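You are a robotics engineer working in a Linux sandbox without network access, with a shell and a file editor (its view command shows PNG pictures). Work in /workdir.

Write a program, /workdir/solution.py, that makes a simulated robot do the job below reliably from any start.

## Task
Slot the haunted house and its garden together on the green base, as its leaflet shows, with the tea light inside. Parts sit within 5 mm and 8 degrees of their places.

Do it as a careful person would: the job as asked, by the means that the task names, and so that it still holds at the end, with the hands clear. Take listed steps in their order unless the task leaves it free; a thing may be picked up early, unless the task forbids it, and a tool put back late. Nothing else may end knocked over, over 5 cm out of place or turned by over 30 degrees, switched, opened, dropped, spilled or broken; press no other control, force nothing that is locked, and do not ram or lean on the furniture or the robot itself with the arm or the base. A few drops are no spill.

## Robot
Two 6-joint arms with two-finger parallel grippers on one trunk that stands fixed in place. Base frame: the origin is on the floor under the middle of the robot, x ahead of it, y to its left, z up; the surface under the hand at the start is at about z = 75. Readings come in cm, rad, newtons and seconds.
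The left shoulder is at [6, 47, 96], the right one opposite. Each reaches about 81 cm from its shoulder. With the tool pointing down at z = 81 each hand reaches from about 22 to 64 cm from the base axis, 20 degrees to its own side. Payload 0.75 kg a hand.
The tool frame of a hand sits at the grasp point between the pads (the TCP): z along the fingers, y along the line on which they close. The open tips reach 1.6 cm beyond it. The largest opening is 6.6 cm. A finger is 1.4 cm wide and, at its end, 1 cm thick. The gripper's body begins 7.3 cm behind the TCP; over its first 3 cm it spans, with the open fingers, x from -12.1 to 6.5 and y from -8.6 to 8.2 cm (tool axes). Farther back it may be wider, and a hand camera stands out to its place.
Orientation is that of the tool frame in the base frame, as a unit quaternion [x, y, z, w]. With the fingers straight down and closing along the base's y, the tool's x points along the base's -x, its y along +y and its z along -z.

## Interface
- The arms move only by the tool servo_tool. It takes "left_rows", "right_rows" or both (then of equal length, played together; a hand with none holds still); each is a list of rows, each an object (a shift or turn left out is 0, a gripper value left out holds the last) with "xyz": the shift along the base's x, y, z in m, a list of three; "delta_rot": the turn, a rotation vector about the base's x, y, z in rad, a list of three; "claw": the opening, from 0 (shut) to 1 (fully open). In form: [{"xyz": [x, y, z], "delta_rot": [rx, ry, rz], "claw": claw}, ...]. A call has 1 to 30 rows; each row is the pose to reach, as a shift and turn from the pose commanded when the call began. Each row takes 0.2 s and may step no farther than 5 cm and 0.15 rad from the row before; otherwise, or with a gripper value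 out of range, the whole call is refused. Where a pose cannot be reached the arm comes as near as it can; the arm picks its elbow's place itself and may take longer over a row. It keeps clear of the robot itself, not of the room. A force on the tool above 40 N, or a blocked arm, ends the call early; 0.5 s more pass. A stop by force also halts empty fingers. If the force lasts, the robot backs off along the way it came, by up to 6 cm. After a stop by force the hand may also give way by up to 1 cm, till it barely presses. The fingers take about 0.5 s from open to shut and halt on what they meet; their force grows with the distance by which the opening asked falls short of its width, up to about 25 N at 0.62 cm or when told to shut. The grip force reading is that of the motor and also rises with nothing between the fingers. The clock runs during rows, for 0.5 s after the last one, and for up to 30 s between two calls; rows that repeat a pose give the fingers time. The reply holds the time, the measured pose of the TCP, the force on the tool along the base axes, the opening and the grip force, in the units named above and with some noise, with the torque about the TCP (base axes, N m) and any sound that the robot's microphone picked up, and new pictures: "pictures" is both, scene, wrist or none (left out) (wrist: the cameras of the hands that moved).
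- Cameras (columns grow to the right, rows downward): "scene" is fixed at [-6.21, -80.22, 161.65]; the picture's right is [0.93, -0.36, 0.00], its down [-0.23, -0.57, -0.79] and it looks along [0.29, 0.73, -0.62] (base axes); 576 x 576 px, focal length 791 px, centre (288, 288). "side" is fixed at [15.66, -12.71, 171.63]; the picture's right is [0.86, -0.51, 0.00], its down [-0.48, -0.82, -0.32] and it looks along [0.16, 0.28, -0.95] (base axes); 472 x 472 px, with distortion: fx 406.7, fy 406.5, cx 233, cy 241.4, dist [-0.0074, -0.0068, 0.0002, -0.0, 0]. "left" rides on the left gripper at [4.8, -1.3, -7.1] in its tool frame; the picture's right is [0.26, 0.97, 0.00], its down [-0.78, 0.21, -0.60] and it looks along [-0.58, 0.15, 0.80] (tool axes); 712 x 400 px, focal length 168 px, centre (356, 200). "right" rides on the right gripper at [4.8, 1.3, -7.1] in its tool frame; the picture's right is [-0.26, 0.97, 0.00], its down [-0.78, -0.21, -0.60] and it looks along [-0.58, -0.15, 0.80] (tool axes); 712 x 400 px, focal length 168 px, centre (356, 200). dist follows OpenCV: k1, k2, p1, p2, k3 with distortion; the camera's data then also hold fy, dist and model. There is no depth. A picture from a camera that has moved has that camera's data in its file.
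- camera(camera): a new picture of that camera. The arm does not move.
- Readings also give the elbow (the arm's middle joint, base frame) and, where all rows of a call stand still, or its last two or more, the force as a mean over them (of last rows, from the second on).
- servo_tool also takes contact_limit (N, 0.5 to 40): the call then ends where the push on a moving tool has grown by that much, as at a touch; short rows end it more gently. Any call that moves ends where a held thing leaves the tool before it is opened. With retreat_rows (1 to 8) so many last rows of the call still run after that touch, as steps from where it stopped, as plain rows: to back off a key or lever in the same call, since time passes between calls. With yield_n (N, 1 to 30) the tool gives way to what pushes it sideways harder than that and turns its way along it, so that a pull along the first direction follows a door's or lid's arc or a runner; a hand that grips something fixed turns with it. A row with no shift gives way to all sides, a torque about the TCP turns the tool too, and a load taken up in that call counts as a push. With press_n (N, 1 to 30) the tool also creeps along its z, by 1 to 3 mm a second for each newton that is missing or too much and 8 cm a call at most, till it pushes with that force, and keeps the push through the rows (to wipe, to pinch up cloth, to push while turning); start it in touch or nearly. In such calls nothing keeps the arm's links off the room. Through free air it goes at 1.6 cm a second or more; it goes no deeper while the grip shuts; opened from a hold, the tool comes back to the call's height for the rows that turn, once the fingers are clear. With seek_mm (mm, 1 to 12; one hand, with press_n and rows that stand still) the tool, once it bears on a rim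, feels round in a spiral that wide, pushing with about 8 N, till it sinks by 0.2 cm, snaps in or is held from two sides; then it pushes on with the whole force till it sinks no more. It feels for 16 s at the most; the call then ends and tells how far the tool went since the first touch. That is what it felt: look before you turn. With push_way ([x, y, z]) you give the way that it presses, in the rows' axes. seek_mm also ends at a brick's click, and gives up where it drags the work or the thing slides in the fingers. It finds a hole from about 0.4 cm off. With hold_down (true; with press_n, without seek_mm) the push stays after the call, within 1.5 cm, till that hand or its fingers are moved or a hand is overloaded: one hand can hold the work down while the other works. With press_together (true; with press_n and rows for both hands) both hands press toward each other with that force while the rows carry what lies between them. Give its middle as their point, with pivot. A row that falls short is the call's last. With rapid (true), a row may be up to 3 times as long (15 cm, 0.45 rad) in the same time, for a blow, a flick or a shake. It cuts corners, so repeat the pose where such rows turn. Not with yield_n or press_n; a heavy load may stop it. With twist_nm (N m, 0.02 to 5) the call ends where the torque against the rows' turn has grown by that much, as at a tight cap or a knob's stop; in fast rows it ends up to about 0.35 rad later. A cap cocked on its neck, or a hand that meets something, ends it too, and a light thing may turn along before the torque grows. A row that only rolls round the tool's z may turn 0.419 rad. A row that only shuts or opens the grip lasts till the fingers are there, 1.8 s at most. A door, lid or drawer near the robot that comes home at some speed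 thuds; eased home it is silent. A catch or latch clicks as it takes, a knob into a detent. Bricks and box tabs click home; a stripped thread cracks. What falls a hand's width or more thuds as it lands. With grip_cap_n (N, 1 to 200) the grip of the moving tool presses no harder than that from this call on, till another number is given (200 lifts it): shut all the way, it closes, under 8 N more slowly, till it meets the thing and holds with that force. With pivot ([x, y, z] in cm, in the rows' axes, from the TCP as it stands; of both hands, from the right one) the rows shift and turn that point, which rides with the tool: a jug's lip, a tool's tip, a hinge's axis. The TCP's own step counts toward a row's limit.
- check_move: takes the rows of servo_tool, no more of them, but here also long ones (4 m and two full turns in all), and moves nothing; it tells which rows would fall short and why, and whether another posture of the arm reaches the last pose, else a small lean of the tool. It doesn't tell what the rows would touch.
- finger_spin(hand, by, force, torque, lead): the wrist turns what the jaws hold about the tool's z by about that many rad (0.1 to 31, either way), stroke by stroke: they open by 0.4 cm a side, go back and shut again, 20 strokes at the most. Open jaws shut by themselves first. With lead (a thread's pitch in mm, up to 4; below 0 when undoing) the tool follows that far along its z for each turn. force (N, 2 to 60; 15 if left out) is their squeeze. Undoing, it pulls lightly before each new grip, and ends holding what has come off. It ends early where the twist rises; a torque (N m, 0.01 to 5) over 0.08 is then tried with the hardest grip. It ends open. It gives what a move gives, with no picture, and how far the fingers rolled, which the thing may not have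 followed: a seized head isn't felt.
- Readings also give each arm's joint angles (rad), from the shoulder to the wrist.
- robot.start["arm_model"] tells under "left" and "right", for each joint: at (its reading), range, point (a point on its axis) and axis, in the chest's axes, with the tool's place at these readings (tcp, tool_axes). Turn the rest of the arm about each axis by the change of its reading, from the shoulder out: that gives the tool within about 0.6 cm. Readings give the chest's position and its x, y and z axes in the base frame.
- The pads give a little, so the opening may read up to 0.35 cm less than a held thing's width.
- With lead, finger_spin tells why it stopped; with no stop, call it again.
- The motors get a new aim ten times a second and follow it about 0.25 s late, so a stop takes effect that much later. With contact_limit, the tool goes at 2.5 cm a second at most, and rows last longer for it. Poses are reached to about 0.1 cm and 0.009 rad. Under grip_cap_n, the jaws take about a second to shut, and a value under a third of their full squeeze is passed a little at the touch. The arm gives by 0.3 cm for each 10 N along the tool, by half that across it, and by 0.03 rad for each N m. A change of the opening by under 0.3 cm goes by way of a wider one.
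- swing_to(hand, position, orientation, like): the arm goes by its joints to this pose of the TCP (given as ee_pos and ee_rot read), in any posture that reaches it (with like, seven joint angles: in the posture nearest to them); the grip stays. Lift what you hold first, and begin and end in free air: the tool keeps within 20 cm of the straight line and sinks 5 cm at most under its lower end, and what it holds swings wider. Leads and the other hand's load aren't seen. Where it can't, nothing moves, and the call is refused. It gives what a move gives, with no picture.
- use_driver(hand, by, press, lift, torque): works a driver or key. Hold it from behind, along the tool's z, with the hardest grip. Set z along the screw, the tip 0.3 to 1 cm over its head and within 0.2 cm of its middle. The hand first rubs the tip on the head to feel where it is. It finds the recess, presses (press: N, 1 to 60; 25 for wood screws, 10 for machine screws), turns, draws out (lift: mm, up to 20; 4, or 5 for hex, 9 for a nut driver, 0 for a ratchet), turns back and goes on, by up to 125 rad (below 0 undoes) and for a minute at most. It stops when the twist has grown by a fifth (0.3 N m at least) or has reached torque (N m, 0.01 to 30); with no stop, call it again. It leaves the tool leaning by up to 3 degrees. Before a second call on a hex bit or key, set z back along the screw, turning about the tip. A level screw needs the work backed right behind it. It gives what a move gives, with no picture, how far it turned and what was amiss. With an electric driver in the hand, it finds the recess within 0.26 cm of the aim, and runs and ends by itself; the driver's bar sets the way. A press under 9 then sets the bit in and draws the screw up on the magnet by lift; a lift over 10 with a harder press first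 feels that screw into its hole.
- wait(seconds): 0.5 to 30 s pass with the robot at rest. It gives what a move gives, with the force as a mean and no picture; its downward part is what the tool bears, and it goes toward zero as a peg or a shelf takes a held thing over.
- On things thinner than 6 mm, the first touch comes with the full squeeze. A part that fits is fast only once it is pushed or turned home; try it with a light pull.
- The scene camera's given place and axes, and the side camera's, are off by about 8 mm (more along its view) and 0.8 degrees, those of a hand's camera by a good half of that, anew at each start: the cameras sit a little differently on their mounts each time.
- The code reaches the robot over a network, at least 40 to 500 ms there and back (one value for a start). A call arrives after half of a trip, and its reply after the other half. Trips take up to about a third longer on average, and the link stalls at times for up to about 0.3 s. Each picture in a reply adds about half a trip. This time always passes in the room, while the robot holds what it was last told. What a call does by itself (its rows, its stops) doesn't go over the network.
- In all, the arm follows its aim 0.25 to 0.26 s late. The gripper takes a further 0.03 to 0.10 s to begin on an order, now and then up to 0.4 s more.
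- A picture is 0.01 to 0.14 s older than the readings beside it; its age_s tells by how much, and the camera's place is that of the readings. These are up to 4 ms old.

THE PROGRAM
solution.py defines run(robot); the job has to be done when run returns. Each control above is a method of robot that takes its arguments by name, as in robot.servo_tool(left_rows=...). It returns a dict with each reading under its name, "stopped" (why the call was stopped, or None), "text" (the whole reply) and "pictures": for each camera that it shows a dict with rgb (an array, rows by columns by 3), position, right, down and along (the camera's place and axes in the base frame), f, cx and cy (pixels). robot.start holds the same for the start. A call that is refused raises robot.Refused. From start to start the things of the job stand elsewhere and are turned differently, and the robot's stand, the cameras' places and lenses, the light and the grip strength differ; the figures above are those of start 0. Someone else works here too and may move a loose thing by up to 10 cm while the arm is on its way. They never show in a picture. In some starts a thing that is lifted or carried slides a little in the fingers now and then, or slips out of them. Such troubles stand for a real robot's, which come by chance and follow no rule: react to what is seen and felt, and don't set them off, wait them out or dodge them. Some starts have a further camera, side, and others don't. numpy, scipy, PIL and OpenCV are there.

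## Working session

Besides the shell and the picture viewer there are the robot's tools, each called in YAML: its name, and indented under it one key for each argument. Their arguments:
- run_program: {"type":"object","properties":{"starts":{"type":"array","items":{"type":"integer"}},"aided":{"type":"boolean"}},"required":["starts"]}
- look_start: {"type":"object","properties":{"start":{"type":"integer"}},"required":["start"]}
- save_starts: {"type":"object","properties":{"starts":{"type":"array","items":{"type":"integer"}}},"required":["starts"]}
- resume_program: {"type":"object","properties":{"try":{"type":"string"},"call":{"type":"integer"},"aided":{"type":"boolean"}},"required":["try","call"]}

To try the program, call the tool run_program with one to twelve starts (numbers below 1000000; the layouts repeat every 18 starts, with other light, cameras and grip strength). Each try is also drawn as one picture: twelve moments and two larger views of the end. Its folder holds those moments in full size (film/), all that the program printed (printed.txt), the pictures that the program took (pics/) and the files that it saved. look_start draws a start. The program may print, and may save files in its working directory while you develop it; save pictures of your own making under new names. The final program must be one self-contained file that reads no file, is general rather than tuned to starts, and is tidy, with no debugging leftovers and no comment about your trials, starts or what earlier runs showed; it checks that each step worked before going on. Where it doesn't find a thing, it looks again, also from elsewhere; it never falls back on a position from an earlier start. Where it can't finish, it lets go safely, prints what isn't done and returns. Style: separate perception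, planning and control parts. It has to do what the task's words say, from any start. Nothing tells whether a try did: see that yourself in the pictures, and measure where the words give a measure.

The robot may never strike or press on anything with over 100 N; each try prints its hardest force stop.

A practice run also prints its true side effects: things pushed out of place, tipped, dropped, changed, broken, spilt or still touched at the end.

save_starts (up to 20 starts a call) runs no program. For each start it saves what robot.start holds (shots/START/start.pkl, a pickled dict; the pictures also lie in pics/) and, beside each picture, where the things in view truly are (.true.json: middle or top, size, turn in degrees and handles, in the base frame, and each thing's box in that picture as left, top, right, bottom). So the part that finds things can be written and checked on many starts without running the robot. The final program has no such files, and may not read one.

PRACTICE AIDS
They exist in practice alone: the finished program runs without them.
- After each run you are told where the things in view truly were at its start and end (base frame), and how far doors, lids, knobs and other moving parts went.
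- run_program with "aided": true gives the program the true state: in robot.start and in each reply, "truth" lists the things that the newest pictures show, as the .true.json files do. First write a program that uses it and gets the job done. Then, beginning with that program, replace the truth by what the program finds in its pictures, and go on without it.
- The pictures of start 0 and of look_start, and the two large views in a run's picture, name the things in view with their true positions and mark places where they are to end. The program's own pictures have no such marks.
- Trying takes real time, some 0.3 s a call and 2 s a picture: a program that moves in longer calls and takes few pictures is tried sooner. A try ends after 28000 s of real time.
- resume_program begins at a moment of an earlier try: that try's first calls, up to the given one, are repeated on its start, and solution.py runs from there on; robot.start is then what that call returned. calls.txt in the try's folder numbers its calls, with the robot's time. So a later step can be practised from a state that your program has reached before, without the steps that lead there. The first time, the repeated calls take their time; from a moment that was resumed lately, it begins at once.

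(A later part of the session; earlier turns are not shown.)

```bash
cd /workdir && cat dev/src/m5*.py
```

```text
# ==================================================================================================
# The job
# ==================================================================================================

LEAFLET_BY_RACK = pose(15.8, 24.1, -BOARD)
LEAFLET_DOUBT = spread((0.5, 0.5, 0.05), (0.1, 0.3, 0.7))
PUMPKINS = ("first pumpkin", "second pumpkin")
LOOSE = ("roof", "tea light", *PUMPKINS)
UNDER_ROOF = tuple(STEPS)[:5]
ATTEMPTS = 8
MOST_KNOCKS = 3
OUTLOOKS = {"right": ((31, -16), (46, -14), (36, -28), (36, -4)), "left": ((31, 26), (44, 24), (38, 12), (30, 40))}

AT_TIPS = pose(*TIP)
GRASP_TOLERANCE = spread((0.2, 0.12, 0.15), (1.5, 3, 1.5))
PLATE_TOLERANCE = spread((0.07, 0.12, 0.22), (1.2, 1.5, 1.0))
ROUND_TOLERANCE = spread((0.08, 0.08, 0.22), (2.5, 2.5, 30))
HOVER = 0.5
FEELING, SEATING = 8.0, 12.0


def deviation(name, first, second):
    """The distance in cm and the angle in degrees between two poses of a part, apart from its symmetry."""
    shape = SHAPES[name]
    distance = np.linalg.norm(apply(first, shape.centre) - apply(second, shape.centre))
    if shape.round:
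        return distance, angle_between(first[:3, 2], second[:3, 2])
    return distance, min(np.degrees(np.linalg.norm(to_twist(inverse(first @ spin) @ second)[3:]))
                         for spin in spins(name))


def spans(name, grip, gap):
    """Whether shut fingers stand far enough apart to hold a part."""
    return gap > max(hold_of(name, grip).width - 0.9, 0.07)


class Job:
    """Puts the kit together, part by part, and checks each move in the pictures of both hands."""

    def __init__(self, robot):
        self.world = World(robot.start)
        self.arms = Arms(robot, self.world)
        self.views, self.sightings = [], {}
        self.stations = {name: [] for name in SHAPES}
        self.failed, self.jammed = [], []

    # ---- Looking -----------------------------------------------------------------------------

    def look(self, *sides, focus=None):
        """Takes pictures and updates the world from them, also for what was moved, the part in focus last."""
        world = self.world
        self.views, self.sightings = self.arms.pictures(sides), {name: [] for name in [*SHAPES, *SIDES]}
        for view in self.views:
            track(world, view, view.side)
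        if "base" in world.local:
            self.sightings["base"] = track_base(world, self.views)
        for view in self.views:
            for name in [*world.things(), other(view.side)]:
                if name not in (focus, "base") and world.parent.get(name) not in SIDES:
                    self.sightings[name].append(track(world, view, name))
        for name in ("base", *LOOSE):
            seen = pooled(self.sightings[name])
            if seen.amount > 12 * SHAPES[name].radius and seen.share < 0.33 and world.parent[name] is None:
                find(world, self.views, name, world.centre(name), least=CLEAR)
        if focus:
            self.sightings[focus] = [track(world, view, focus) for view in self.views]

    def confirm(self, name):
        """Whether the newest views show a thing. One that they don't show clearly is sought in them anew."""
        world, sightings = self.world, self.sightings[name]
        if any(sighting.clear for sighting in sightings):
            return True
        least = max([0.45] + [sighting.share for sighting in sightings if sighting])
        guess = world.parent[name], world.local[name]
        return find(world, self.views, name, world.centre(name), [guess], least) or any(sightings)

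    def look_at_load(self, name, *sides):
        """Measures how a part sits in the fingers."""
        self.check_load(name)
        self.look(*sides)
        return measure_grip(self.world, self.views, name)

    def overhead(self, side, x, y, height=104.0):
        """Takes a hand high above a spot, or as near to it as the arm reaches."""
        chain, spot = self.world.chains[side], np.array([x, y, height])
        while (joints := reachable(chain, moved(HAND_DOWN, spot))) is None:
            spot += 0.08 * (chain.forward(parking(chain))[:3, 3] - spot)
        self.go(side, joints, MAX_GAP)

    def calibrate(self, side):
        """Finds how a hand's camera sits, from pictures of the fingers against one background or another."""
        for spot in OUTLOOKS[side]:
            self.overhead(side, *spot)
            views = []
            for gap in (1.5, 4.0, MAX_GAP):
                self.arms.grip(side, gap)
                views += self.arms.pictures([side])
            if fit_mount(self.world, views):
                return

    def survey(self):
        """Finds the boards, the leaflet and the loose parts, and calibrates the arms on the way."""
        world, views = self.world, []
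        for side in OUTLOOKS:
            self.calibrate(side)
        for spots in zip(*OUTLOOKS.values()):
            for side, spot in zip(OUTLOOKS, spots):
                self.overhead(side, *spot)
            self.look(*SIDES)
            views += self.views
            for name in BOARDS:
                if name not in world.local:
                    find(world, views[-4:], name)
            if all(name in world.local for name in BOARDS) and len(views) > 2:
                break
        else:
            raise Setback("the base and the racks were not all found")
        world.put("leaflet", None, world.frame("garden rack") @ LEAFLET_BY_RACK, LEAFLET_DOUBT)
        for view in views:
            track(world, view, "leaflet")
        for name in LOOSE:
            find(world, views[-4:], name)
        for name in LOOSE:
            if name not in world.local:
                self.search(name)
            elif name in PUMPKINS:
                self.search(name, world.centre(name))

    def views_of(self, spot, distances):
        """Looks at a spot from two sides with a free hand."""
        world, views = self.world, []
        free = [side for side in SIDES if not world.held(side)]
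        for side in sorted(free * 2, key=lambda side: np.linalg.norm(world.chains[side].shoulder - spot)):
            taken = [world.frame(eye(view.side), view)[:3, 3] for view in views]
            if len(views) < 2 and (joints := search_viewpoint(world, side, spot, taken, distances)) is not None:
                self.go(side, joints, MAX_GAP)
                self.look(side)
                views += self.views
        return views

    def guesses(self, name):
        """The (parent, pose) at which a thing is believed to be, or was lately."""
        world = self.world
        present = [(world.parent[name], world.local[name])] if name in world.local else []
        return [*present, *self.stations[name][-2:], *([RACKED[name]] if name in RACKED else [])]

    def inspect(self, name, spot):
        """Whether a close look shows a thing near a spot."""
        views = self.views_of(spot, (15, 19, 26) if SHAPES[name].radius < 4 else (24, 29))
        return bool(views) and find(self.world, views, name, spot, self.guesses(name))

    def search(self, name, last=None):
        """Looks for a thing where it last was, and then all over the bench. Returns whether it is found.

        What is seen from afar has to pass a close look, or else it is noted as a decoy.
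        """
        world, decoys = self.world, []
        spots = [apply(world.frame(board), (x, y, 0)) for board, x, y in (
            ("base", 12, 2), ("garden rack", -12, 0), ("garden rack", 9, -8), ("garden rack", 12, 12),
            ("garden rack", -8, -10), ("wall rack", 9, -6), ("base", -6, 0), ("wall rack", -9, 0))]
        if last is not None:
            if self.inspect(name, last):
                return True
            decoys.append(last)
            spots.sort(key=lambda spot: np.linalg.norm((spot - last)[:2]))
        for spot in spots:
            views = self.views_of(spot, (24, 29))
            while views and len(decoys) < 6 and find(world, views, name, None, self.guesses(name), decoys=decoys):
                seen = world.centre(name)
                if self.inspect(name, seen):
                    return True
                decoys.append(seen)
        return False

    # ---- Moving ------------------------------------------------------------------------------

    def go(self, side, joints, gap=None):
        """Takes an arm through free air to these joints; the other arm makes way if it has to."""
        world = self.world
        if joints is None:
            raise Setback("the place is out of reach")
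        traveller = Traveller(world, side, gap)
        unhindered = Traveller(world, side, gap, with_other_arm=False).clearance(joints)
        stations = traveller.route(joints) if traveller.clearance(joints) >= min(unhindered, FREE) else None
        if stations is None:
            self.send_off(other(side))
            stations = Traveller(world, side, gap).any_route(joints)
        load = world.held(side)
        if stations is None or not self.arms.travel(side, stations, gap):
            if load:
                self.check_load(load)
            raise Setback("the arm did not get through")

    def park(self, side, way=Traveller.route):
        """Takes an arm out of the other's way. Returns whether it got there."""
        stations = way(Traveller(self.world, side), parking(self.world.chains[side]))
        return stations is not None and self.arms.travel(side, stations)

    def send_off(self, side):
        """Parks an arm, after the other one if that hems it in."""
        if not self.park(side):
            self.park(other(side))
            if not self.park(side, Traveller.any_route):
                raise Setback("the arm could not make way")

    def make_room(self, side, tool):
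        """Sends the other arm off if it is near a pose that this one is about to take."""
        world, joints = self.world, self.world.chains[side].solve(tool)
        if joints is None:
            raise Setback("the place is out of reach")
        obstacles = Obstacles(world.supposing(side, joints), other(side))
        if obstacles.clearance(world.true_joints(other(side)), world.gaps[other(side)]) < FREE - 0.5:
            self.send_off(other(side))

    def withdraw(self, side, least=0.0, slanting=False):
        """Lifts a hand into free air, straight up or slanting away from what is near."""
        world = self.world
        start, traveller = world.frame(side), Traveller(world, side, with_other_arm=False)
        joints = traveller.free_above(start, least, traveller.slant(start) if slanting else 0)
        if joints is not None:
            top = world.chains[side].forward(joints)
            if top[2, 3] - start[2, 3] > 0.2:
                self.arms.line(side, top)

    def in_fingers(self, name):
        side = self.world.parent[name]
        return side in SIDES and spans(name, inverse(self.world.local[name]), self.world.gaps[side])

    def check_load(self, name):
        if not self.in_fingers(name):
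            raise Setback("it is not in the fingers")

    # ---- Taking ------------------------------------------------------------------------------

    def take(self, name, transfer):
        """Brings the fingers round a part, shuts them and lifts it clear."""
        world, arms, side = self.world, self.arms, transfer.side
        source, centre = world.frame(name), world.centre(name)
        planned, gap = transfer.source @ transfer.grip, opening(name, transfer.grip)

        def tool():
            if SHAPES[name].round:
                return moved(planned, world.centre(name) - centre)
            return world.frame(name) @ inverse(source) @ planned

        def watch_part():
            if world.parent[name] is None:
                lay(world, name, world.frame(name), 0.2, 2)
            self.look(side, focus=name)
            if not self.confirm(name):
                raise Setback("it is not where it was")
            distance, angle = deviation(name, world.frame(name), source)
            if distance > 1.0 or angle > 14:
                raise Setback("it lies otherwise than it did")

        self.make_room(side, planned)
        self.go(side, Traveller(world, side, gap, False).free_above(planned, 2), gap)
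        watch_part()
        top = apply(world.frame(name), SHAPES[name].corners)[:, 2].max() - apply(tool(), TIP)[2]
        arms.settle(side, moved(tool(), (top + 0.6) * UP), AT_TIPS, 2 * GRASP_TOLERANCE, 3)
        if not arms.line(side, tool(), 0.5, contact_limit=15):
            raise Setback("the fingers met something")
        if world.parent[name] is None:
            watch_part()
        if arms.settle(side, tool(), AT_TIPS, GRASP_TOLERANCE) > 3:
            raise Setback("the fingers did not get round it")
        self.stations[name].append((world.parent[name], world.local[name]))
        if edgewise(name, transfer.grip):
            arms.touch_down(side, 0.6, FEELING - 2)
        width = hold_of(name, transfer.grip).width
        arms.shut(side, width)
        if not spans(name, transfer.grip, world.gaps[side]) or world.gaps[side] > width + 0.5:
            arms.grip(side, gap)
            raise Setback("the fingers did not shut on it")
        self.enter_grip(name, side)
        if not arms.draw_out(side, 1.6):
            arms.grip(side, gap)
            world.put(name, *self.stations[name][-1], spread(0.2, 2))
            raise Setback("it sticks")
        self.withdraw(side)

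    def enter_grip(self, name, side):
        """Notes that the fingers hold a part, which they have drawn into their middle."""
        world = self.world
        world.attach(name, side)
        hold = hold_of(name, inverse(world.local[name]))
        world.local[name] = moved(world.local[name], [0, -apply(world.local[name], (0, hold.y, hold.z))[1], 0])
        world.loosen(name, spread((0.1, 0.04, 0.1), (1.5, 3, 1.5)), pinch_frame(world, name))

    # ---- Putting -----------------------------------------------------------------------------

    def put(self, name, place):
        """Carries the held part to a place, feels it in and lets it go."""
        way = Descent(self.world, name, place)
        self.make_room(way.side, way.tool(0))
        self.go(way.side, way.top)
        self.check_load(name)
        self.watch(way)
        for entry, floor in zip(place.entries, [*(entry + 1.0 for entry in place.entries[1:]), None]):
            self.thread(way, entry, floor)
        if place.final and name in UNSTEADY:
            self.true_up(way)
        self.release(name, way.side, place)

    def watch(self, way):
        """Brings the other hand's camera to where it sees a held part above its entry."""
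        world, helper = self.world, other(way.side)
        twins = [world.supposing(way.side, way.joints(height)) for height in (way.place.entries[0], 0)]
        obstacles = Obstacles(world, helper)
        for twin in twins:
            obstacles.add_arm(twin, way.side)
        for joints in best_viewpoints(twins[0], helper, way.name, obstacles)[:4]:
            stations = Traveller(world, helper, MAX_GAP).route(joints)
            if stations is not None and self.arms.travel(helper, stations, MAX_GAP):
                return
        if not self.park(helper, Traveller.any_route):
            raise Setback("the other arm could not make way")

    def thread(self, way, entry, floor):
        """Takes the part through an entry, down to a height or else home. After a miss it aims anew."""
        world, arms = self.world, self.arms
        for attempt, aside in enumerate((0, 0, 0.17, -0.17)):
            way.aside = aside
            self.line_up(way, entry)
            self.enter(way, entry)
            self.lower(way, floor, FEELING + attempt)
            way.aside = 0.0
            if way.height() < floor + 0.4 if floor else self.sits(way):
                return
            arms.relax(way.side)
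            arms.line(way.side, moved(world.frame(way.side), (entry + 1.0 - way.height()) * UP), 0.5)
        self.jammed.append(way.place)
        raise Setback("it does not go in")

    def line_up(self, way, entry):
        """Brings the part to just above an entry, by turns of looking and correcting."""
        world, arms, name, side, place = self.world, self.arms, way.name, way.side, way.place
        tolerance = (ROUND_TOLERANCE if SHAPES[name].round else PLATE_TOLERANCE) * (1 if entry else 2)
        board, before, chain = "base" if place.final else place.parent, place.frame(world), world.chains[side]
        for attempt in range(5):
            if not self.look_at_load(name, *([side] if attempt % 2 else [other(side), side])) and attempt > 1:
                raise Setback("it is not seen in the fingers")
            if entry == place.entries[0] and deviation(name, world.local[name], way.grip)[1] > 12:
                raise Setback("it has turned in the fingers")
            if not self.confirm(board):
                self.withdraw(side)
                self.search(board, world.centre(board))
                raise Setback("its place was not seen")
            if np.linalg.norm((place.frame(world) - before)[:3, 3]) > 1.5:
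                raise Setback("its place has moved")
            aim = chain.forward(chain.swung(way.joints(entry), HOVER))
            miss = arms.miss(side, aim, way.foot())
            if np.linalg.norm(miss[:2]) > 0.7 or np.abs(miss / tolerance)[3:].max() > 4:
                arms.settle(side, way.tool(max(way.height(), entry + 1.0)), way.foot(), 3 * tolerance, 2)
            left = arms.settle(side, aim, way.foot(), tolerance, 5, entry > 0)
            if left < 1.5 and np.abs(miss / tolerance).max() < 4:
                return

    def enter(self, way, entry):
        """Dips the part to the level of an entry and, unless it is in, takes out the drift of the dip."""
        arms, side = self.arms, way.side
        for _ in range(3):
            above = way.height() - entry
            if above < 0.2 or not arms.dip(side, above + 0.1, contact_limit=8):
                break
        if entry and way.height() > entry - 0.3 and arms.push(side) < FEELING - 2:
            inward = unit((self.world.chains[side].shoulder - self.world.centre(way.name)) * [1, 1, 0])
            window = spread((0.13, 0.13 if SHAPES[way.name].round else 0.19, 0.25), (4, 4, 3))
            arms.settle(side, moved(way.tool(way.height()), 0.05 * inward), way.foot(), window, 4)

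    def lower(self, way, floor, force):
        """Lowers the part in short steps till it is at a height, or resists with about this force."""
        arms, side = self.arms, way.side
        start, top = self.world.frame(side), way.height()
        height, aimed, progress = top, top, 1.0
        while height > (floor + 0.25 if floor else -0.8) and height - aimed < 1.2:
            seating = way.name not in UNSTEADY and height < min(0.45, way.place.entries[-1] / 2)
            step = ((SEATING if seating else force) - arms.push(side)) / STIFFNESS
            if step < 0.15 and progress < 0.1:
                return
            aimed -= np.clip(step, 0.15, 0.45)
            free = arms.line(side, moved(start, (aimed - top) * UP), 0.45, True, contact_limit=15)
            self.check_load(way.name)
            height, progress = way.height(), height - way.height()
            if not free:
                return

    def sits(self, way):
        """Whether the held part is home. The push may have shifted the base and the parts near it a little."""
        world, name = self.world, way.name
        world.loosen("base", spread((0.05, 0.05, 0.005), (0.01, 0.01, 0.2)))
        for part in contents(world, "base"):
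            if np.linalg.norm(world.centre(part) - world.centre(name)) < 9:
                world.loosen(part, JOSTLED)
        self.look_at_load(name, other(way.side), way.side)
        home, shape = way.place.frame(world), SHAPES[name]
        distance, angle = deviation(name, world.frame(name), home)
        across = apply(inverse(home) @ world.frame(name), (0, 0, shape.foot[1] / 2))[0] * (shape.kind == "plate")
        return way.height() < 0.3 and distance < 0.65 and abs(across) < 0.3 and angle < (14 if shape.round else 8)

    def true_up(self, way):
        """Draws the roof, or the bat and the roof with it, to the middle of the play along the ridge."""
        world, arms, name, side = self.world, self.arms, way.name, way.side
        for _ in range(3):
            middle = apply(world.frame("base") @ STEPS[name], SHAPES[name].centre)
            ridge = world.frame("base")[:3, 0]
            miss = (middle - world.centre(name)) @ ridge
            if abs(miss) < 0.17:
                return
            arms.relax(side)
            arms.settle(side, moved(world.frame(side), miss * ridge + 0.05 * UP), AT_TIPS, spread(0.11, 2), 3)
            if "roof" in contents(world, "base"):
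                world.loosen("roof", 2 * JOSTLED)
            self.look_at_load(name, other(side), side)

    def release(self, name, side, place):
        """Opens the fingers, draws them off and checks that the part stays."""
        world, arms = self.world, self.arms
        board = "base" if place.final else place.parent
        seat = world.within(place.parent, board) @ place.local
        self.stations[name].append((board, seat))
        arms.relax(side)
        arms.grip(side, opening(name, inverse(world.local[name]), releasing=True))
        world.put(name, board, seat, spread(0.15, 4 if SHAPES[name].round else 2))
        self.withdraw(side, 1.0, slanting=True)
        self.look(other(side), side, focus=name)
        if not self.confirm(name):
            raise Setback("it did not stay where it was put")
        if place.final and self.in_place(name):
            world.put(name, board, seat if SHAPES[name].round else world.within(name, board), SEATED)

    # ---- The steps ---------------------------------------------------------------------------

    def in_place(self, name):
        if name not in self.world.local or self.world.parent[name] in SIDES:
            return False
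        distance, angle = deviation(name, self.world.within(name, "base"), STEPS[name])
        return distance < 0.46 and angle < (20 if name in PUMPKINS else 7.5)

    def advance(self, name, aside=False):
        """Moves a part one leg on: to its place, to where it can be gripped anew, or aside."""
        world = self.world
        if world.parent[name] not in SIDES:
            self.jammed.clear()
            transfer = plan_transfer(world, name, self.failed, (), aside and built_up(world, name))
            if transfer is None:
                raise Setback("no grip was found for it")
            self.failed.append((transfer.side, transfer.grip))
            self.take(name, transfer)
        self.look_at_load(name, world.parent[name])
        transfer = plan_transfer(world, name, (), self.jammed, aside and built_up(world, name))
        if transfer is None:
            raise Setback("no way was found to put it down")
        self.put(name, transfer.place)
        self.failed.clear()

    def recover(self, name):
        """Lifts the hands clear and finds out where a part is. Returns whether that is known."""
        world, last = self.world, None
        held = name in world.local and self.in_fingers(name)
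        if name in world.local:
            last = world.centre(name)
            if world.parent[name] in SIDES and not held:
                last[2] = ground(world, last)[0]
                world.forget(name)
        for side in SIDES:
            self.withdraw(side)
        return held or self.search(name, last) or self.search(name)

    def fit(self, name, unsure=False, aside=False):
        """Takes a part to its place or aside, and starts afresh after a setback. Returns whether it got there."""
        self.failed.clear()
        for _ in range(ATTEMPTS):
            if self.arms.knocks >= MOST_KNOCKS:
                print(f"{name}: the arms keep meeting things, so it is left")
                break
            try:
                if (unsure or name not in self.world.local or name in PUMPKINS) and not self.recover(name):
                    print(f"{name}: it was not found")
                    break
                if not self.in_place(name):
                    self.advance(name, aside)
                if aside or self.in_place(name):
                    return True
                unsure = False
            except Setback as setback:
                print(f"{name}: {setback}")
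                unsure = True
        self.let_go(name)
        return False

    def review(self, names):
        """Looks at the house from several sides. Returns those of the parts that don't show in their places.

        The roof hides much of the walls, and bears witness for them by sitting right.
        """
        world, sightings, taken = self.world, {name: [] for name in names}, []
        for side in SIDES * 2:
            joints = search_viewpoint(world, side, apply(world.frame("base"), (0, 0, 5)), taken, (22, 27))
            if joints is not None:
                self.go(side, joints, MAX_GAP)
                self.look(side)
                taken.append(world.frame(eye(side))[:3, 3])
                for name in names:
                    sightings[name] += self.sightings[name]
        shown = [name for name in names if any(sightings[name]) and self.in_place(name)]
        hidden = UNDER_ROOF if "roof" in shown else ("tea light",)
        return [name for name in names if name not in (*shown, *hidden)]

    def pair_pumpkins(self):
        """Gives the left hole to the pumpkin that lies nearer to the left arm."""
        world = self.world
        if all(name in world.local for name in PUMPKINS):
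            first, second = (np.linalg.norm(world.centre(name) - world.chains["left"].shoulder) for name in PUMPKINS)
            if second < first:
                world.swap(*PUMPKINS)

    def let_go(self, name):
        """Sets a part that is still held down on a free spot, and lifts the hands clear."""
        world, arms = self.world, self.arms
        if name in world.local and (side := world.parent[name]) in SIDES:
            with contextlib.suppress(Setback):
                self.go(side, above_free_spot(world, name))
            lowest = apply(world.frame(name), SHAPES[name].corners)[:, 2].min()
            arms.line(side, moved(world.frame(side), (TABLE_Z - lowest) * UP), 0.5, contact_limit=8)
            arms.grip(side, opening(name, inverse(world.local[name]), releasing=True))
            world.attach(name, None)
        for side in SIDES:
            self.withdraw(side)

    def run(self):
        world, done = self.world, []
        try:
            self.survey()
            self.pair_pumpkins()
            for name in PUMPKINS:
                if name in world.local and hemmed_in(world, name):
                    self.fit(name, aside=True)
            for name in STEPS:
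                if NEEDS.get(name) in (None, *done) and self.fit(name):
                    done.append(name)
            for name in self.review(done):
                print(f"{name}: it does not show in its place")
                done.remove(name)
                if NEEDS.get(name) in (None, *done) and self.fit(name, unsure=True):
                    done.append(name)
            for side in SIDES:
                self.send_off(side)
        except Setback as setback:
            print(setback)
        left = [name for name in STEPS if name not in done]
        print("Not done: " + ", ".join(left) if left else "All parts are in their places.")


def run(robot):
    Job(robot).run()
```

```bash
cd /workdir && cat dev/src/m3*.py
```

```text
# ==================================================================================================
# Planning
# ==================================================================================================

FREE = 2.5
ROOMY, TIGHT = np.array([1.0, 1.3, 1.5]), np.array([0.35, 0.7, 0.5])
STEEP, STEEPEST = 52.0, 66.0
UNSTEADY = ("roof", "bat")
TABLE = box(-50, 150, -150, 150, TABLE_Z - 10, TABLE_Z, HIDDEN)
UNSEEN = (box(0, 150, -150, 150, TABLE_Z, TABLE_Z + 13, HIDDEN), box(58, 150, -150, 150, TABLE_Z, 101, HIDDEN))
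ROOM_WALL = box(-100, 150, 59, 100, 0, 200, HIDDEN)
NEIGHBOURS = box(-20, 30, -60, -17, -BOARD, 3.0, HIDDEN)
GRIP_AXES = pose(yaw=90, roll=180)
HAND_DOWN = pose(yaw=180, roll=180)


class Setback(Exception):
    """A step did not work out, and the part has to be looked at afresh."""


def outline_points(solids, pitch):
    points = np.concatenate([np.r_[solid.corners, solid.edge_point] for solid in solids])
    return points[np.unique(np.round(points / pitch), axis=0, return_index=True)[1]]


FINGER_POINTS = {sign: np.r_[FINGERS[sign][0].corners, outline_points(FINGERS[sign], 1.0)] for sign in (-1, 1)}
PALM_POINTS = {side: outline_points([*PALM, CAMERA_HOUSING[side]], 1.5) for side in SIDES}
FOREARM_POINTS = outline_points([FOREARM], 3.0)


def other(side):
    return SIDES[1 - SIDES.index(side)]


def reachable(chain, tool, longest=0.98):
    """The joints for a tool pose, if they stay off their limits and off a straight elbow or wrist."""
    joints = chain.solve(tool)
    if joints is None or joints[4] < 0.3 or stretch(chain, tool) > longest:
        return None
    return joints if within_limits(chain, joints, 0.14) else None


def within_limits(chain, joints, margin):
    """Whether joints keep a margin from their ends. The shoulder, which reads truest, needs less."""
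    margin = margin * np.array([1, 0.4, 1, 1, 1, 1])
    return bool((joints > chain.limits[:, 0] + margin).all() and (joints < chain.limits[:, 1] - margin).all())


def stretch(chain, tool):
    """The share of the arm's length that a tool pose takes."""
    length = np.linalg.norm(chain.elbow - chain.shoulder) + np.linalg.norm(chain.wrist - chain.elbow)
    return np.linalg.norm(apply(tool @ inverse(chain.tool), chain.wrist) - chain.shoulder) / length


def from_blocks(blocks, points):
    """The least distance of points from convex blocks, each (frame's inverse, solid, margin)."""
    return min(solid.distance(apply(frame, points)).min() - margin for frame, solid, margin in blocks)


class Obstacles:
    """What one arm has to keep clear of: the ground, the robot's body and the things."""

    def __init__(self, world, side, without=None, with_other_arm=True):
        self.side, self.chain, self.error = side, world.chains[side], world.error(side)
        self.ground = [(np.eye(4), TABLE, 0.0)]
        self.ground += [(inverse(world.frame(name)), SHAPES[name].solids[0], 0.0)
                        for name in BOARDS if name in world.local]
        self.body = [(np.eye(4), STAND, 0.0)]
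        self.body += [(pose(*-chain.shoulder), solid, 0.0) for chain in world.chains.values() for solid in ARM_FOOT]
        self.blocks = [(np.eye(4), solid, 0.0) for solid in UNSEEN]
        if "leaflet" in world.local:
            self.blocks = [(inverse(world.frame("leaflet")), SHAPES["leaflet"].solids[0], 0.0),
                           (inverse(world.frame("garden rack")), NEIGHBOURS, 0.0)]
        self.blocks.append((np.eye(4), ROOM_WALL, 0.0))
        clouds = [np.zeros((1, 4))]
        for name in world.things():
            if SHAPES[name].kind != "fixture" and name != without and world.parent[name] != side:
                points = apply(world.frame(name), SHAPES[name].points)
                unsteady = name in UNSTEADY and world.parent[name] == "base" and name != SUPPORT.get(without)
                clouds.append(np.c_[points, np.full(len(points), 0.4 * unsteady)])
        self.points, self.margins = np.split(np.concatenate(clouds), [3], axis=1)
        self.tree = cKDTree(self.points)
        if with_other_arm:
            self.add_arm(world, other(side))

    def add_arm(self, world, side):
        tool = world.frame(side)
        self.blocks += [(inverse(tool @ local), solid, 0.5) for solid, local in hand_solids(side, world.gaps[side])]
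        self.blocks.append((inverse(world.chains[side].forearm(world.true_joints(side))), FOREARM, 1.5))

    def part_clearance(self, name, frame):
        points = apply(frame, SHAPES[name].points[::2])
        return min(from_blocks(self.ground + self.body + self.blocks, points),
                   self.tree.query(points, distance_upper_bound=6)[0].min())

    def from_hand(self, tool, gap, points, margins=0.0):
        """The least distance of points from the hand."""
        points = apply(inverse(tool), points)
        near = (np.abs(points - [-3, 0, -10]) < [14, 13, 16]).all(1)
        points, margins = points[near], np.broadcast_to(margins, near.shape)[near]
        return min((solid.distance(points - local[:3, 3]) - margins).min(initial=np.inf)
                   for solid, local in hand_solids(self.side, gap))

    def clearances(self, joints, gap):
        """The least distances of hand and forearm from the ground, the body and the things.

        The robot guards its body by its readings, so the hand has to be clear of it by these as well.
        """
        tool = self.chain.forward(joints)
        hand = np.concatenate([PALM_POINTS[self.side]] +
                              [FINGER_POINTS[sign] + [0, sign * gap / 2, 0] for sign in (-1, 1)])
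        arm = np.r_[apply(tool, hand), apply(self.chain.forearm(joints), FOREARM_POINTS)]
        body = from_blocks(self.body, arm)
        if body < FREE + 2:
            body = min(body, from_blocks(self.body, apply(self.chain.forward(joints - self.error), hand)))
        things = min(from_blocks(self.blocks, arm), self.from_hand(tool, gap, self.points, self.margins[:, 0]))
        return np.array([from_blocks(self.ground, arm), body, things])

    def clearance(self, joints, gap):
        return self.clearances(joints, gap).min()


class Traveller:
    """Finds ways through free air for one arm and what it holds, while its fingers go to a `gap`."""

    def __init__(self, world, side, gap=None, with_other_arm=True):
        self.chain, self.start = world.chains[side], world.true_joints(side)
        self.gaps = [world.gaps[side]] + ([gap] if gap and abs(gap - world.gaps[side]) > 0.3 else [])
        self.obstacles = Obstacles(world, side, with_other_arm=with_other_arm)
        self.load = world.held(side)
        self.grip = world.local.get(self.load)

    def clearance(self, joints):
        least = min(self.obstacles.clearance(joints, gap) for gap in self.gaps)
        if self.load:
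            least = min(least, self.obstacles.part_clearance(self.load, self.chain.forward(joints) @ self.grip))
        return least

    def raised(self, tool, height, slant=0.0):
        """The joints for a pose this much higher, drawn towards the shoulder where the reach is short."""
        inward = unit((self.chain.shoulder - tool[:3, 3]) * [1, 1, 0])
        for draw in (0, 0.05, 0.12, 0.25, 0.5, 1.0):
            lifted = moved(tool, height * (UP + slant + draw * inward))
            if stretch(self.chain, lifted) < 0.986 - 0.0012 * min(height, 10):
                joints = self.chain.solve(lifted)
                if joints is not None and within_limits(self.chain, joints, 0.1):
                    return joints
        return None

    def slant(self, tool):
        """The sideways shift for each cm of height with which hand and load rise most freely from a pose."""
        def crowding(slant):
            rises = [self.raised(tool, height, slant) for height in (1, 2, 3, 4.5, 6, 8)]
            return sum(9 if joints is None else max(1.8 - self.clearance(joints), 0) ** 2 for joints in rises)

        backwards = tool[:3, 2] / tool[2, 2] - UP
        return min((0 * backwards, backwards / 2, backwards), key=crowding)

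    def free_above(self, tool, least=0.0, slant=0.0):
        """The joints for the lowest pose above a tool pose that lies in free air, or else the freest."""
        best = (-np.inf, None)
        for height in np.arange(least, least + 17, 1.0):
            joints = self.raised(tool, height, slant)
            if joints is not None:
                best = max(best, (min(self.clearance(joints), FREE), joints), key=lambda entry: entry[0])
                if best[0] >= FREE:
                    break
        return best[1]

    def _is_clear(self, stations, needed):
        for start, end in zip(stations, stations[1:]):
            count = int(np.abs((end - start) * [60, 60, 45, 25, 25, 12]).max() / 1.5) + 2
            shares = np.random.default_rng(0).permutation(np.linspace(0, 1, count))
            if any(self.clearance(start + share * (end - start)) < needed for share in shares):
                return False
        return True

    def route(self, goal, squeeze=0.0):
        """Stations in joint space that lead to the goal, by way of higher poses or a detour if need be.

        The way may pass things nearer than is usual by `squeeze`.
        """
        @functools.cache
        def tops(height):
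            ends = self.start, goal
            found = [self.raised(tool, height - tool[2, 3]) if height > (tool := self.chain.forward(end))[2, 3]
                     else end for end in ends]
            usable = all(top is not None and self._is_clear([end, top], needed) for end, top in zip(ends, found))
            return found if usable else None

        needed = min(FREE - 0.5 - squeeze, min(map(self.clearance, (self.start, goal))) - 0.3 - squeeze / 3)
        draws = np.random.default_rng(0).standard_normal((16, 6)) * [0.3, 0.2, 0.3, 0.3, 0.3, 0.3]
        high = [0.5, 0, 0, 0.5, 0.5, 0.5] * (self.start + goal) + [0, -0.3, 1.7, 0, 0, 0]
        detours = [[parking(self.chain)], *([joints] for joints in high + draws
                                            if joints[4] > 0.3 and within_limits(self.chain, joints, 0.14))]
        for between, height in itertools.product([[], *detours], (0, 92, 97, 102, 108, 114)):
            if tops(height) and self._is_clear(stations := [tops(height)[0], *between, tops(height)[1]], needed):
                return [*stations, goal]
        return None

    def any_route(self, goal):
        """The roomiest of the routes, down to a narrow one."""
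        return next(filter(None, (self.route(goal, squeeze) for squeeze in (0.0, 0.5, 1.0))), None)


def parking(chain):
    """The joints at which an arm is out of the other's way."""
    return chain.solve(moved(HAND_DOWN, chain.shoulder + [24, -np.sign(chain.shoulder[1]) * 8, 10]))


@dataclass
class Place:
    """A pose for a part, given in a parent, and the heights over it at which the part enters a guide."""

    parent: str
    local: np.ndarray
    entries: tuple = (0.0,)
    final: bool = False

    def frame(self, world):
        return world.frame(self.parent) @ self.local


def final_place(name):
    parent = SUPPORT.get(name, "base")
    local = inverse(STEPS.get(parent, np.eye(4))) @ STEPS[name]
    return Place(parent, local, ENTRIES.get(name, (TAB_DEPTH,)), True)


class Descent:
    """The way of a held part down to a place: at a slant while it is high, and then straight.

    `aside` shifts the aim across the part.
    """

    def __init__(self, world, name, place):
        self.world, self.name, self.place = world, name, place
        self.side, self.grip = world.parent[name], world.local[name]
        self.clear, self.slant, self.aside = place.entries[0] + 1.0, 0.0, 0.0
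        traveller = Traveller(world, self.side, with_other_arm=False)
        self.slant = traveller.slant(self.tool(self.clear))
        self.top = traveller.free_above(self.tool(self.clear), 1, self.slant)

    def tool(self, height):
        """The tool's pose that has the part this high over its place."""
        shift = height * UP + max(height - self.clear, 0) * self.slant
        frame = moved(self.place.frame(self.world) @ pose(x=self.aside), shift)
        return frame @ inverse(self.world.local[self.name])

    def joints(self, height):
        joints = self.world.chains[self.side].solve(self.tool(height))
        if joints is None:
            raise Setback("the place is out of reach")
        return joints

    def height(self):
        return self.world.frame(self.name)[2, 3] - self.place.frame(self.world)[2, 3]

    def foot(self):
        """The part's lowest end in the tool frame."""
        return self.world.local[self.name] @ pose(z=SHAPES[self.name].foot[1])


def pad(name):
    """The point of the tool that comes to a part's hold."""
    return TIP - 0.5 * SHAPES[name].round * UP


def hold_of(name, grip):
    _, y, z = apply(grip, pad(name))
    holds = SHAPES[name].waists if edgewise(name, grip) else SHAPES[name].pinches
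    return min(holds, key=lambda hold: np.hypot(hold.y - y, hold.z - z))


def opening(name, grip, releasing=False):
    """The gap with which the fingers come to a part, or leave it."""
    width = hold_of(name, grip).width
    return min(MAX_GAP, width + ((1.8, 1.1) if width > PLY else (1.6, 0.8))[releasing])


@functools.cache
def grips(name, fallen):
    """The ways to take a part, each as a grip and a cost.

    A plate that lies flat is taken by its edges, with the lower corner of the slanting finger tips.
    """
    shape = SHAPES[name]
    if shape.kind == "plate" and fallen:
        return [(pose(0, hold.y, hold.z, pitch=sign * slope, roll=180) @
                 pose(*[0.49 * sign * np.sign(90 - slope), 0, 0] - TIP), hold.cost)
                for hold in shape.waists for sign in (-1, 1) for slope in (33, 39, 45, 51, 57, 72, 90, 108, 126)]
    limit = 162 if shape.kind == "pumpkin" or fallen else 63 if shape.round else 45
    twists = (0, -22, 22, -44, 44, -66, 66) if shape.kind == "pumpkin" else (0,)
    return [(pose(0, hold.y, hold.z, pitch=twist, roll=tilt) @ GRIP_AXES @ pose(*-pad(name)),
             hold.cost + abs(twist) / 4)
            for hold in shape.pinches for twist in twists for tilt in range(-limit, limit + 1, 18 if twist else 9)]


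def spins(name):
    """The turns about its own z that leave a part as it is."""
    return [pose(yaw=yaw) for yaw in range(0, 360, 15 if SHAPES[name].round else 180)]


def levelled(name, frame):
    """The pose of a round part, spun so that its y is level."""
    rise = frame[2, :2]
    if SHAPES[name].round and np.linalg.norm(rise) > 0.2:
        return frame @ pose(yaw=np.degrees(np.arctan2(rise[1], rise[0])))
    return frame


class Handling:
    """Rates the ways in which the arms can take a part from a pose or leave it there.

    The part has to go straight up from that pose, or come straight down to it, by `rise`.
    """

    def __init__(self, world, name, frame, taking, rise=0.0):
        self.name, self.frame, self.chains = name, levelled(name, frame), world.chains
        self.taking, self.rise = taking, rise
        self.steep = STEEPEST if world.parent[name] in SIDES else STEEP
        self.obstacles = {side: Obstacles(world, side, name, with_other_arm=False) for side in SIDES}
        self.own = apply(self.frame, SHAPES[name].points)
        self.spun, self.reached, self.rated = self.frame @ np.array(spins(name)), {}, {}

    def postures(self, side, grip):
        """The spins at which an arm reaches a grip, each with a cost that leaves out the obstacles."""
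        chain, key = self.chains[side], (side, grip.tobytes())
        if key not in self.reached:
            tools, found = self.spun @ grip, []
            leans = np.degrees(np.arccos(np.clip(-tools[:, 2, 2], -1, 1)))
            for index in np.flatnonzero((leans < STEEPEST) & (np.abs(tools[:, 2, 1]) < 0.4)):
                tool, lean = tools[index], leans[index]
                if (joints := reachable(chain, tool, 0.99)) is None:
                    continue
                length = max(stretch(chain, tool), stretch(chain, moved(tool, self.rise * UP)))
                if length < 0.997:
                    excesses = [(lean - self.steep) / 3, (length - 0.94) / 0.03, (length - 0.98) / 0.003,
                                (joints[1] - 1.05) / 0.06, (0.7 - joints[4]) / 0.3]
                    strains = [lean / 25, tool[2, 1] / 0.12, joints[5] / 3.5, *np.maximum(excesses, 0)]
                    found.append((np.square(strains).sum(), joints, self.spun[index]))
            self.reached[key] = sorted(found, key=lambda entry: entry[0])
        return self.reached[key]

    def best(self, side, grip):
        """The least cost of a grip, and the part's pose with the spin that gives it."""
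        key, best = (side, grip.tobytes()), (np.inf, None)
        if key not in self.rated:
            for cost, joints, frame in self.postures(side, grip):
                if cost < best[0]:
                    cost += self._crowding(side, joints, frame, grip, best[0] - cost)
                    best = min(best, (cost, frame), key=lambda entry: entry[0])
            self.rated[key] = best
        return self.rated[key]

    def _crowding(self, side, joints, frame, grip, bound):
        """The cost of the tightest spots on the way straight up from a grip."""
        obstacles, least, cost = self.obstacles[side], np.full(3, np.inf), 0.0
        tool, gap = frame @ grip, opening(self.name, grip, not self.taking)
        away = -tool[:3, 2] if edgewise(self.name, grip) else UP
        for height in (0, 1.5, 3.5, 6, 9):
            joints = self.chains[side].solve(moved(tool, height * UP)) if height else joints
            if joints is None:
                return cost if height > max(self.rise, 3.5) else np.inf
            least = np.minimum(least, obstacles.clearances(joints, gap))
            if least.min() < -0.1 or obstacles.from_hand(moved(tool, height * away), gap, self.own) < 0.03:
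                return np.inf
            cost = ([2, 8, 5] * np.maximum(ROOMY - least, 0) ** 2 + 30 * np.maximum(TIGHT - least, 0)).sum()
            if cost > bound:
                break
        return cost


def best_leg(source, target, choices, limit=np.inf):
    """The cheapest of the (side, grip, cost) choices that suits both ends, as (cost, side, grip).

    Where none is cheaper than the limit, that is returned, with no side and no grip.
    """
    ends, bounds, best = [end for end in (source, target) if end], [], (limit, None, None)
    for side, grip, cost in choices:
        if cost < limit and all(end.postures(side, grip) for end in ends):
            bounds.append((cost + sum(end.postures(side, grip)[0][0] for end in ends), side, grip, cost))
    for bound, side, grip, cost in sorted(bounds, key=lambda entry: entry[0]):
        if bound < best[0]:
            for end in ends:
                cost += end.best(side, grip)[0] if cost < best[0] else 0
            best = min(best, (cost, side, grip), key=lambda entry: entry[0])
    return best


def spare_slots(world, name):
    """Free slots or holes of the base in which a part can stand for a while."""
    shape = SHAPES[name]
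    half, lowest = shape.foot
    places = {"plate": [Place("base", pose(x, y, -TAB_DEPTH - lowest), (TAB_DEPTH,))
                        for x, y, length in sorted(SLOTS["base"], key=lambda slot: -slot[2]) if length >= half],
              "pumpkin": [Place("base", pose(x, y), (PEG,)) for x, y in HOLES["base"]]}.get(shape.kind, [])
    obstacles = Obstacles(world, SIDES[0], name, with_other_arm=False)
    return [place for place in places
            if obstacles.tree.query(apply(place.frame(world), shape.points))[0].min() > 0.8]


def spare_ground(world, name, boards=BOARDS):
    """Free, even spots on the boards where a part can lie for a while."""
    shape, found = SHAPES[name], []
    obstacles = Obstacles(world, SIDES[0], name, with_other_arm=False)
    support = 2.0 if shape.round else shape.radius - 1.5
    for board in boards:
        half_x, half_y = SHAPES[board].corners.max(0)[:2] - support - 0.5
        pits = [(x, y + along) for x, y, half in SLOTS[board] for along in np.linspace(-half, half, 7)]
        pits += [*HOLES[board], *([(3, 0), *arc(3, 0, 2)] if board == "base" else [])]
        for spot in itertools.product(np.arange(-half_x, half_x, 1.0), np.arange(-half_y, half_y, 1.0)):
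            centre = apply(world.frame(board), [*spot, 1.5])
            room = obstacles.tree.query(centre)[0] - shape.radius
            if room > 2.4 and (not shape.round or np.linalg.norm(np.subtract(pits, spot), axis=1).min() > 1.9):
                far = max(np.linalg.norm(centre - world.chains[side].shoulder) for side in SIDES)
                found.append((far - 2 * min(room, 5), board, spot, centre))
    kept = []
    for _, board, spot, centre in sorted(found, key=lambda entry: entry[0]):
        if len(kept) < 5 and all(np.linalg.norm(centre - entry[2]) > 6 for entry in kept):
            kept.append((board, spot, centre))
    tips = {"pumpkin": shape.rests[1:], "plate": (90,)}.get(shape.kind, shape.rests[:1 + tipped(world.frame(name))])
    rests = [resting(shape, tip, yaw) for tip in tips for yaw in (range(0, 360, 90) if tip else (0,))]
    finger_room = 0.3 * (shape.kind == "plate")
    return [Place(board, pose(*spot, finger_room) @ rest) for board, spot, _ in kept for rest in rests]


def above_free_spot(world, name):
    """Joints from which a held part can be lowered on to a free spot just as it hangs, or None."""
    side, shape = world.parent[name], SHAPES[name]
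    traveller = Traveller(world, side, with_other_arm=False)
    bottom = np.r_[world.centre(name)[:2], apply(world.frame(name), shape.corners)[:, 2].min()]
    for place in spare_ground(world, name):
        tool = moved(world.frame(side), apply(place.frame(world), shape.centre) - bottom)
        joints = reachable(traveller.chain, tool)
        if joints is not None and traveller.obstacles.clearance(joints, MAX_GAP) > 0:
            return traveller.free_above(tool, 2)
    return None


@dataclass
class Transfer:
    """One arm takes a part from `source` with a grip and leaves it at a place."""

    cost: float
    side: str
    grip: np.ndarray
    source: np.ndarray
    place: Place


RELAY_COST = 7.0
JAM_COST = 20.0
STRANDED = 40.0


def built_up(world, name):
    """A copy of the world in which the steps before that of a part are done."""
    later = world.copy()
    for part in itertools.takewhile(lambda part: part != name, STEPS):
        later.put(part, "base", STEPS[part], SEATED)
    return later


def plan_transfer(world, name, failed=(), jammed=(), later=None):
    """The next move of a part: to its final place or, where no grip serves both ends, to a spare one.

    Grips like the `failed` (side, grip) cost more, and so do the places at which the part, held as it is,
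    has `jammed`. Given a `later` world, the part is set aside on a rack.
    """
    def surcharge(side, grip):
        return 3 * sum(side == hand and np.abs(to_twist(inverse(grip) @ tried) / spread(1, 12)).max() < 1
                       for hand, tried in failed)

    def toll(place):
        return JAM_COST * sum(np.linalg.norm((place.frame(world) - jam.frame(world))[:3, 3]) < 1 for jam in jammed)

    def choices(frame):
        return [(side, grip, cost + surcharge(side, grip))
                for side in SIDES for grip, cost in grips(name, tipped(frame))]

    def stops():
        if not later:
            yield from ((place, RELAY_COST) for place in spare_slots(world, name))
        if SHAPES[name].kind != "plate" or tipped(world.frame(name)):
            yield from ((place, RELAY_COST + 4) for place in spare_ground(world, name, BOARDS[bool(later):]))

    holder = world.parent[name] if world.parent[name] in SIDES else None
    first = [(holder, inverse(world.local[name]), 0)] if holder else choices(world.frame(name))
    source = None if holder else Handling(world, name, world.frame(name), True)
    final = final_place(name)
    goal = Handling(later or world, name, final.frame(later or world), False, final.entries[0])
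    direct = [(side, grip, cost + toll(final)) for side, grip, cost in first]
    best = (np.inf,) * 5 if later else (*best_leg(source, goal, direct), goal, final)
    for place, detour in stops():
        if best[0] < detour + 4:
            break
        stop, detour = Handling(world, name, place.frame(world), True), detour + toll(place)
        cost, side, grip = best_leg(source, stop, first, best[0] - detour - 2)
        if side and (holder or mismatch(SHAPES[name], stop.frame, source.frame) > 1):
            onward = Handling(later, name, place.frame(world), True) if later else stop
            second = choices(onward.frame)
            from_above = [(hand, way, price + angle_between(way[:3, 2], -UP) / 3) for hand, way, price in second]
            rest, last, _ = best_leg(onward, goal, second, best[0] - detour - cost)
            cost += detour + (rest if last else STRANDED + best_leg(onward, None, from_above)[0])
            best = min(best, (cost, side, grip, stop, place), key=lambda option: option[0])
    cost, side, grip, target, place = best
    if not np.isfinite(cost):
        return None
    local = inverse(world.frame(place.parent)) @ target.best(side, grip)[1]
    return Transfer(cost, side, grip, source and source.best(side, grip)[1], replace(place, local=local))


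def hemmed_in(world, name):
    """Whether a part had better be set aside before the others go up round it."""
    later = built_up(world, name)
    left = plan_transfer(later, name)
    if left and left.cost < 25:
        return False
    aside = plan_transfer(world, name, later=later)
    return bool(aside) and (not left or aside.cost + 5 < left.cost)


def sight_line(side):
    """A frame at a hand's camera whose z points at the part of the picture that the fingers leave free."""
    return pose(*CAMERA_MOUNT[side][:3, 3], pitch=-12)


def viewpoints(world, side, target, obstacles, elevations=(25, 42, 60), distances=(17, 22, 29)):
    """For each direction, the nearest reachable and free pose from which a camera looks at a point."""
    for elevation, azimuth in itertools.product(elevations, range(0, 360, 30)):
        for distance, spin in itertools.product(distances, (180, 0, 90, -90)):
            sight = pose(*target, yaw=azimuth, pitch=-90 - elevation) @ pose(z=-distance, yaw=spin)
            tool = sight @ inverse(sight_line(side))
            joints = reachable(world.chains[side], tool)
            if (joints is not None and abs(joints[3]) < 1.4 and stretch(world.chains[side], tool) < 0.96 and
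                    obstacles.clearance(joints, MAX_GAP) > FREE + 0.7):
                yield joints
                break


def blur_left(world, side, joints, name):
    """How uncertain a part's corners would still be after a look from these joints."""
    twin = world.supposing(side, joints)
    twin.gaps[side] = MAX_GAP
    edges = visible_edges(twin, View(twin, side), name)
    weight = edges.weight * np.where(edges.known.all(1), 1, 0.5)
    weight *= min(1.0, INDEPENDENT_EDGES / (weight.sum() + 1e-9))
    shape = SHAPES[name]
    carry = adjoint(pose(*shape.centre))
    prior = carry @ np.diag(spread((0.3 if shape.round else 0.1, 0.3, 0.3), 4) ** 2) @ carry.T
    after = np.linalg.inv(np.linalg.inv(prior) + (edges.rows.T * weight) @ edges.rows / EDGE_NOISE ** 2)
    corners = shape.corners * [0, 0, 1] if shape.round else shape.corners
    pull = np.concatenate([np.broadcast_to(np.eye(3), (len(corners), 3, 3)), -skew(corners)], axis=2)
    return np.sqrt(np.einsum("nij,jk,nik->", pull, after, pull) / len(corners))


def best_viewpoints(world, side, name, obstacles):
    """Joints from which an arm can look at a part, the most telling first."""
    target, now = world.centre(name), world.true_joints(side)
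    found = list(viewpoints(world, side, target, obstacles))
    if world.gaps[side] > MAX_GAP - 0.5 and obstacles.clearance(now, MAX_GAP) > FREE:
        found.append(now)
    return sorted(found, key=lambda joints: blur_left(world, side, joints, name) + 0.008 * np.abs(joints - now).max())


def search_viewpoint(world, side, spot, taken, distances):
    """Joints from which an arm looks closely down at a spot, away from the camera places already taken."""
    chain, now = world.chains[side], world.true_joints(side)

    def cost(joints):
        camera = apply(chain.forward(joints), CAMERA_MOUNT[side][:3, 3])
        apart = min([np.linalg.norm(camera - place) for place in taken] + [14])
        return np.abs(joints - now).max() - apart / 3 + np.linalg.norm(camera - spot) / 3

    obstacles = Obstacles(world, side, with_other_arm=False)
    return min(viewpoints(world, side, spot, obstacles, (45, 60, 75), distances), key=cost, default=None)
```

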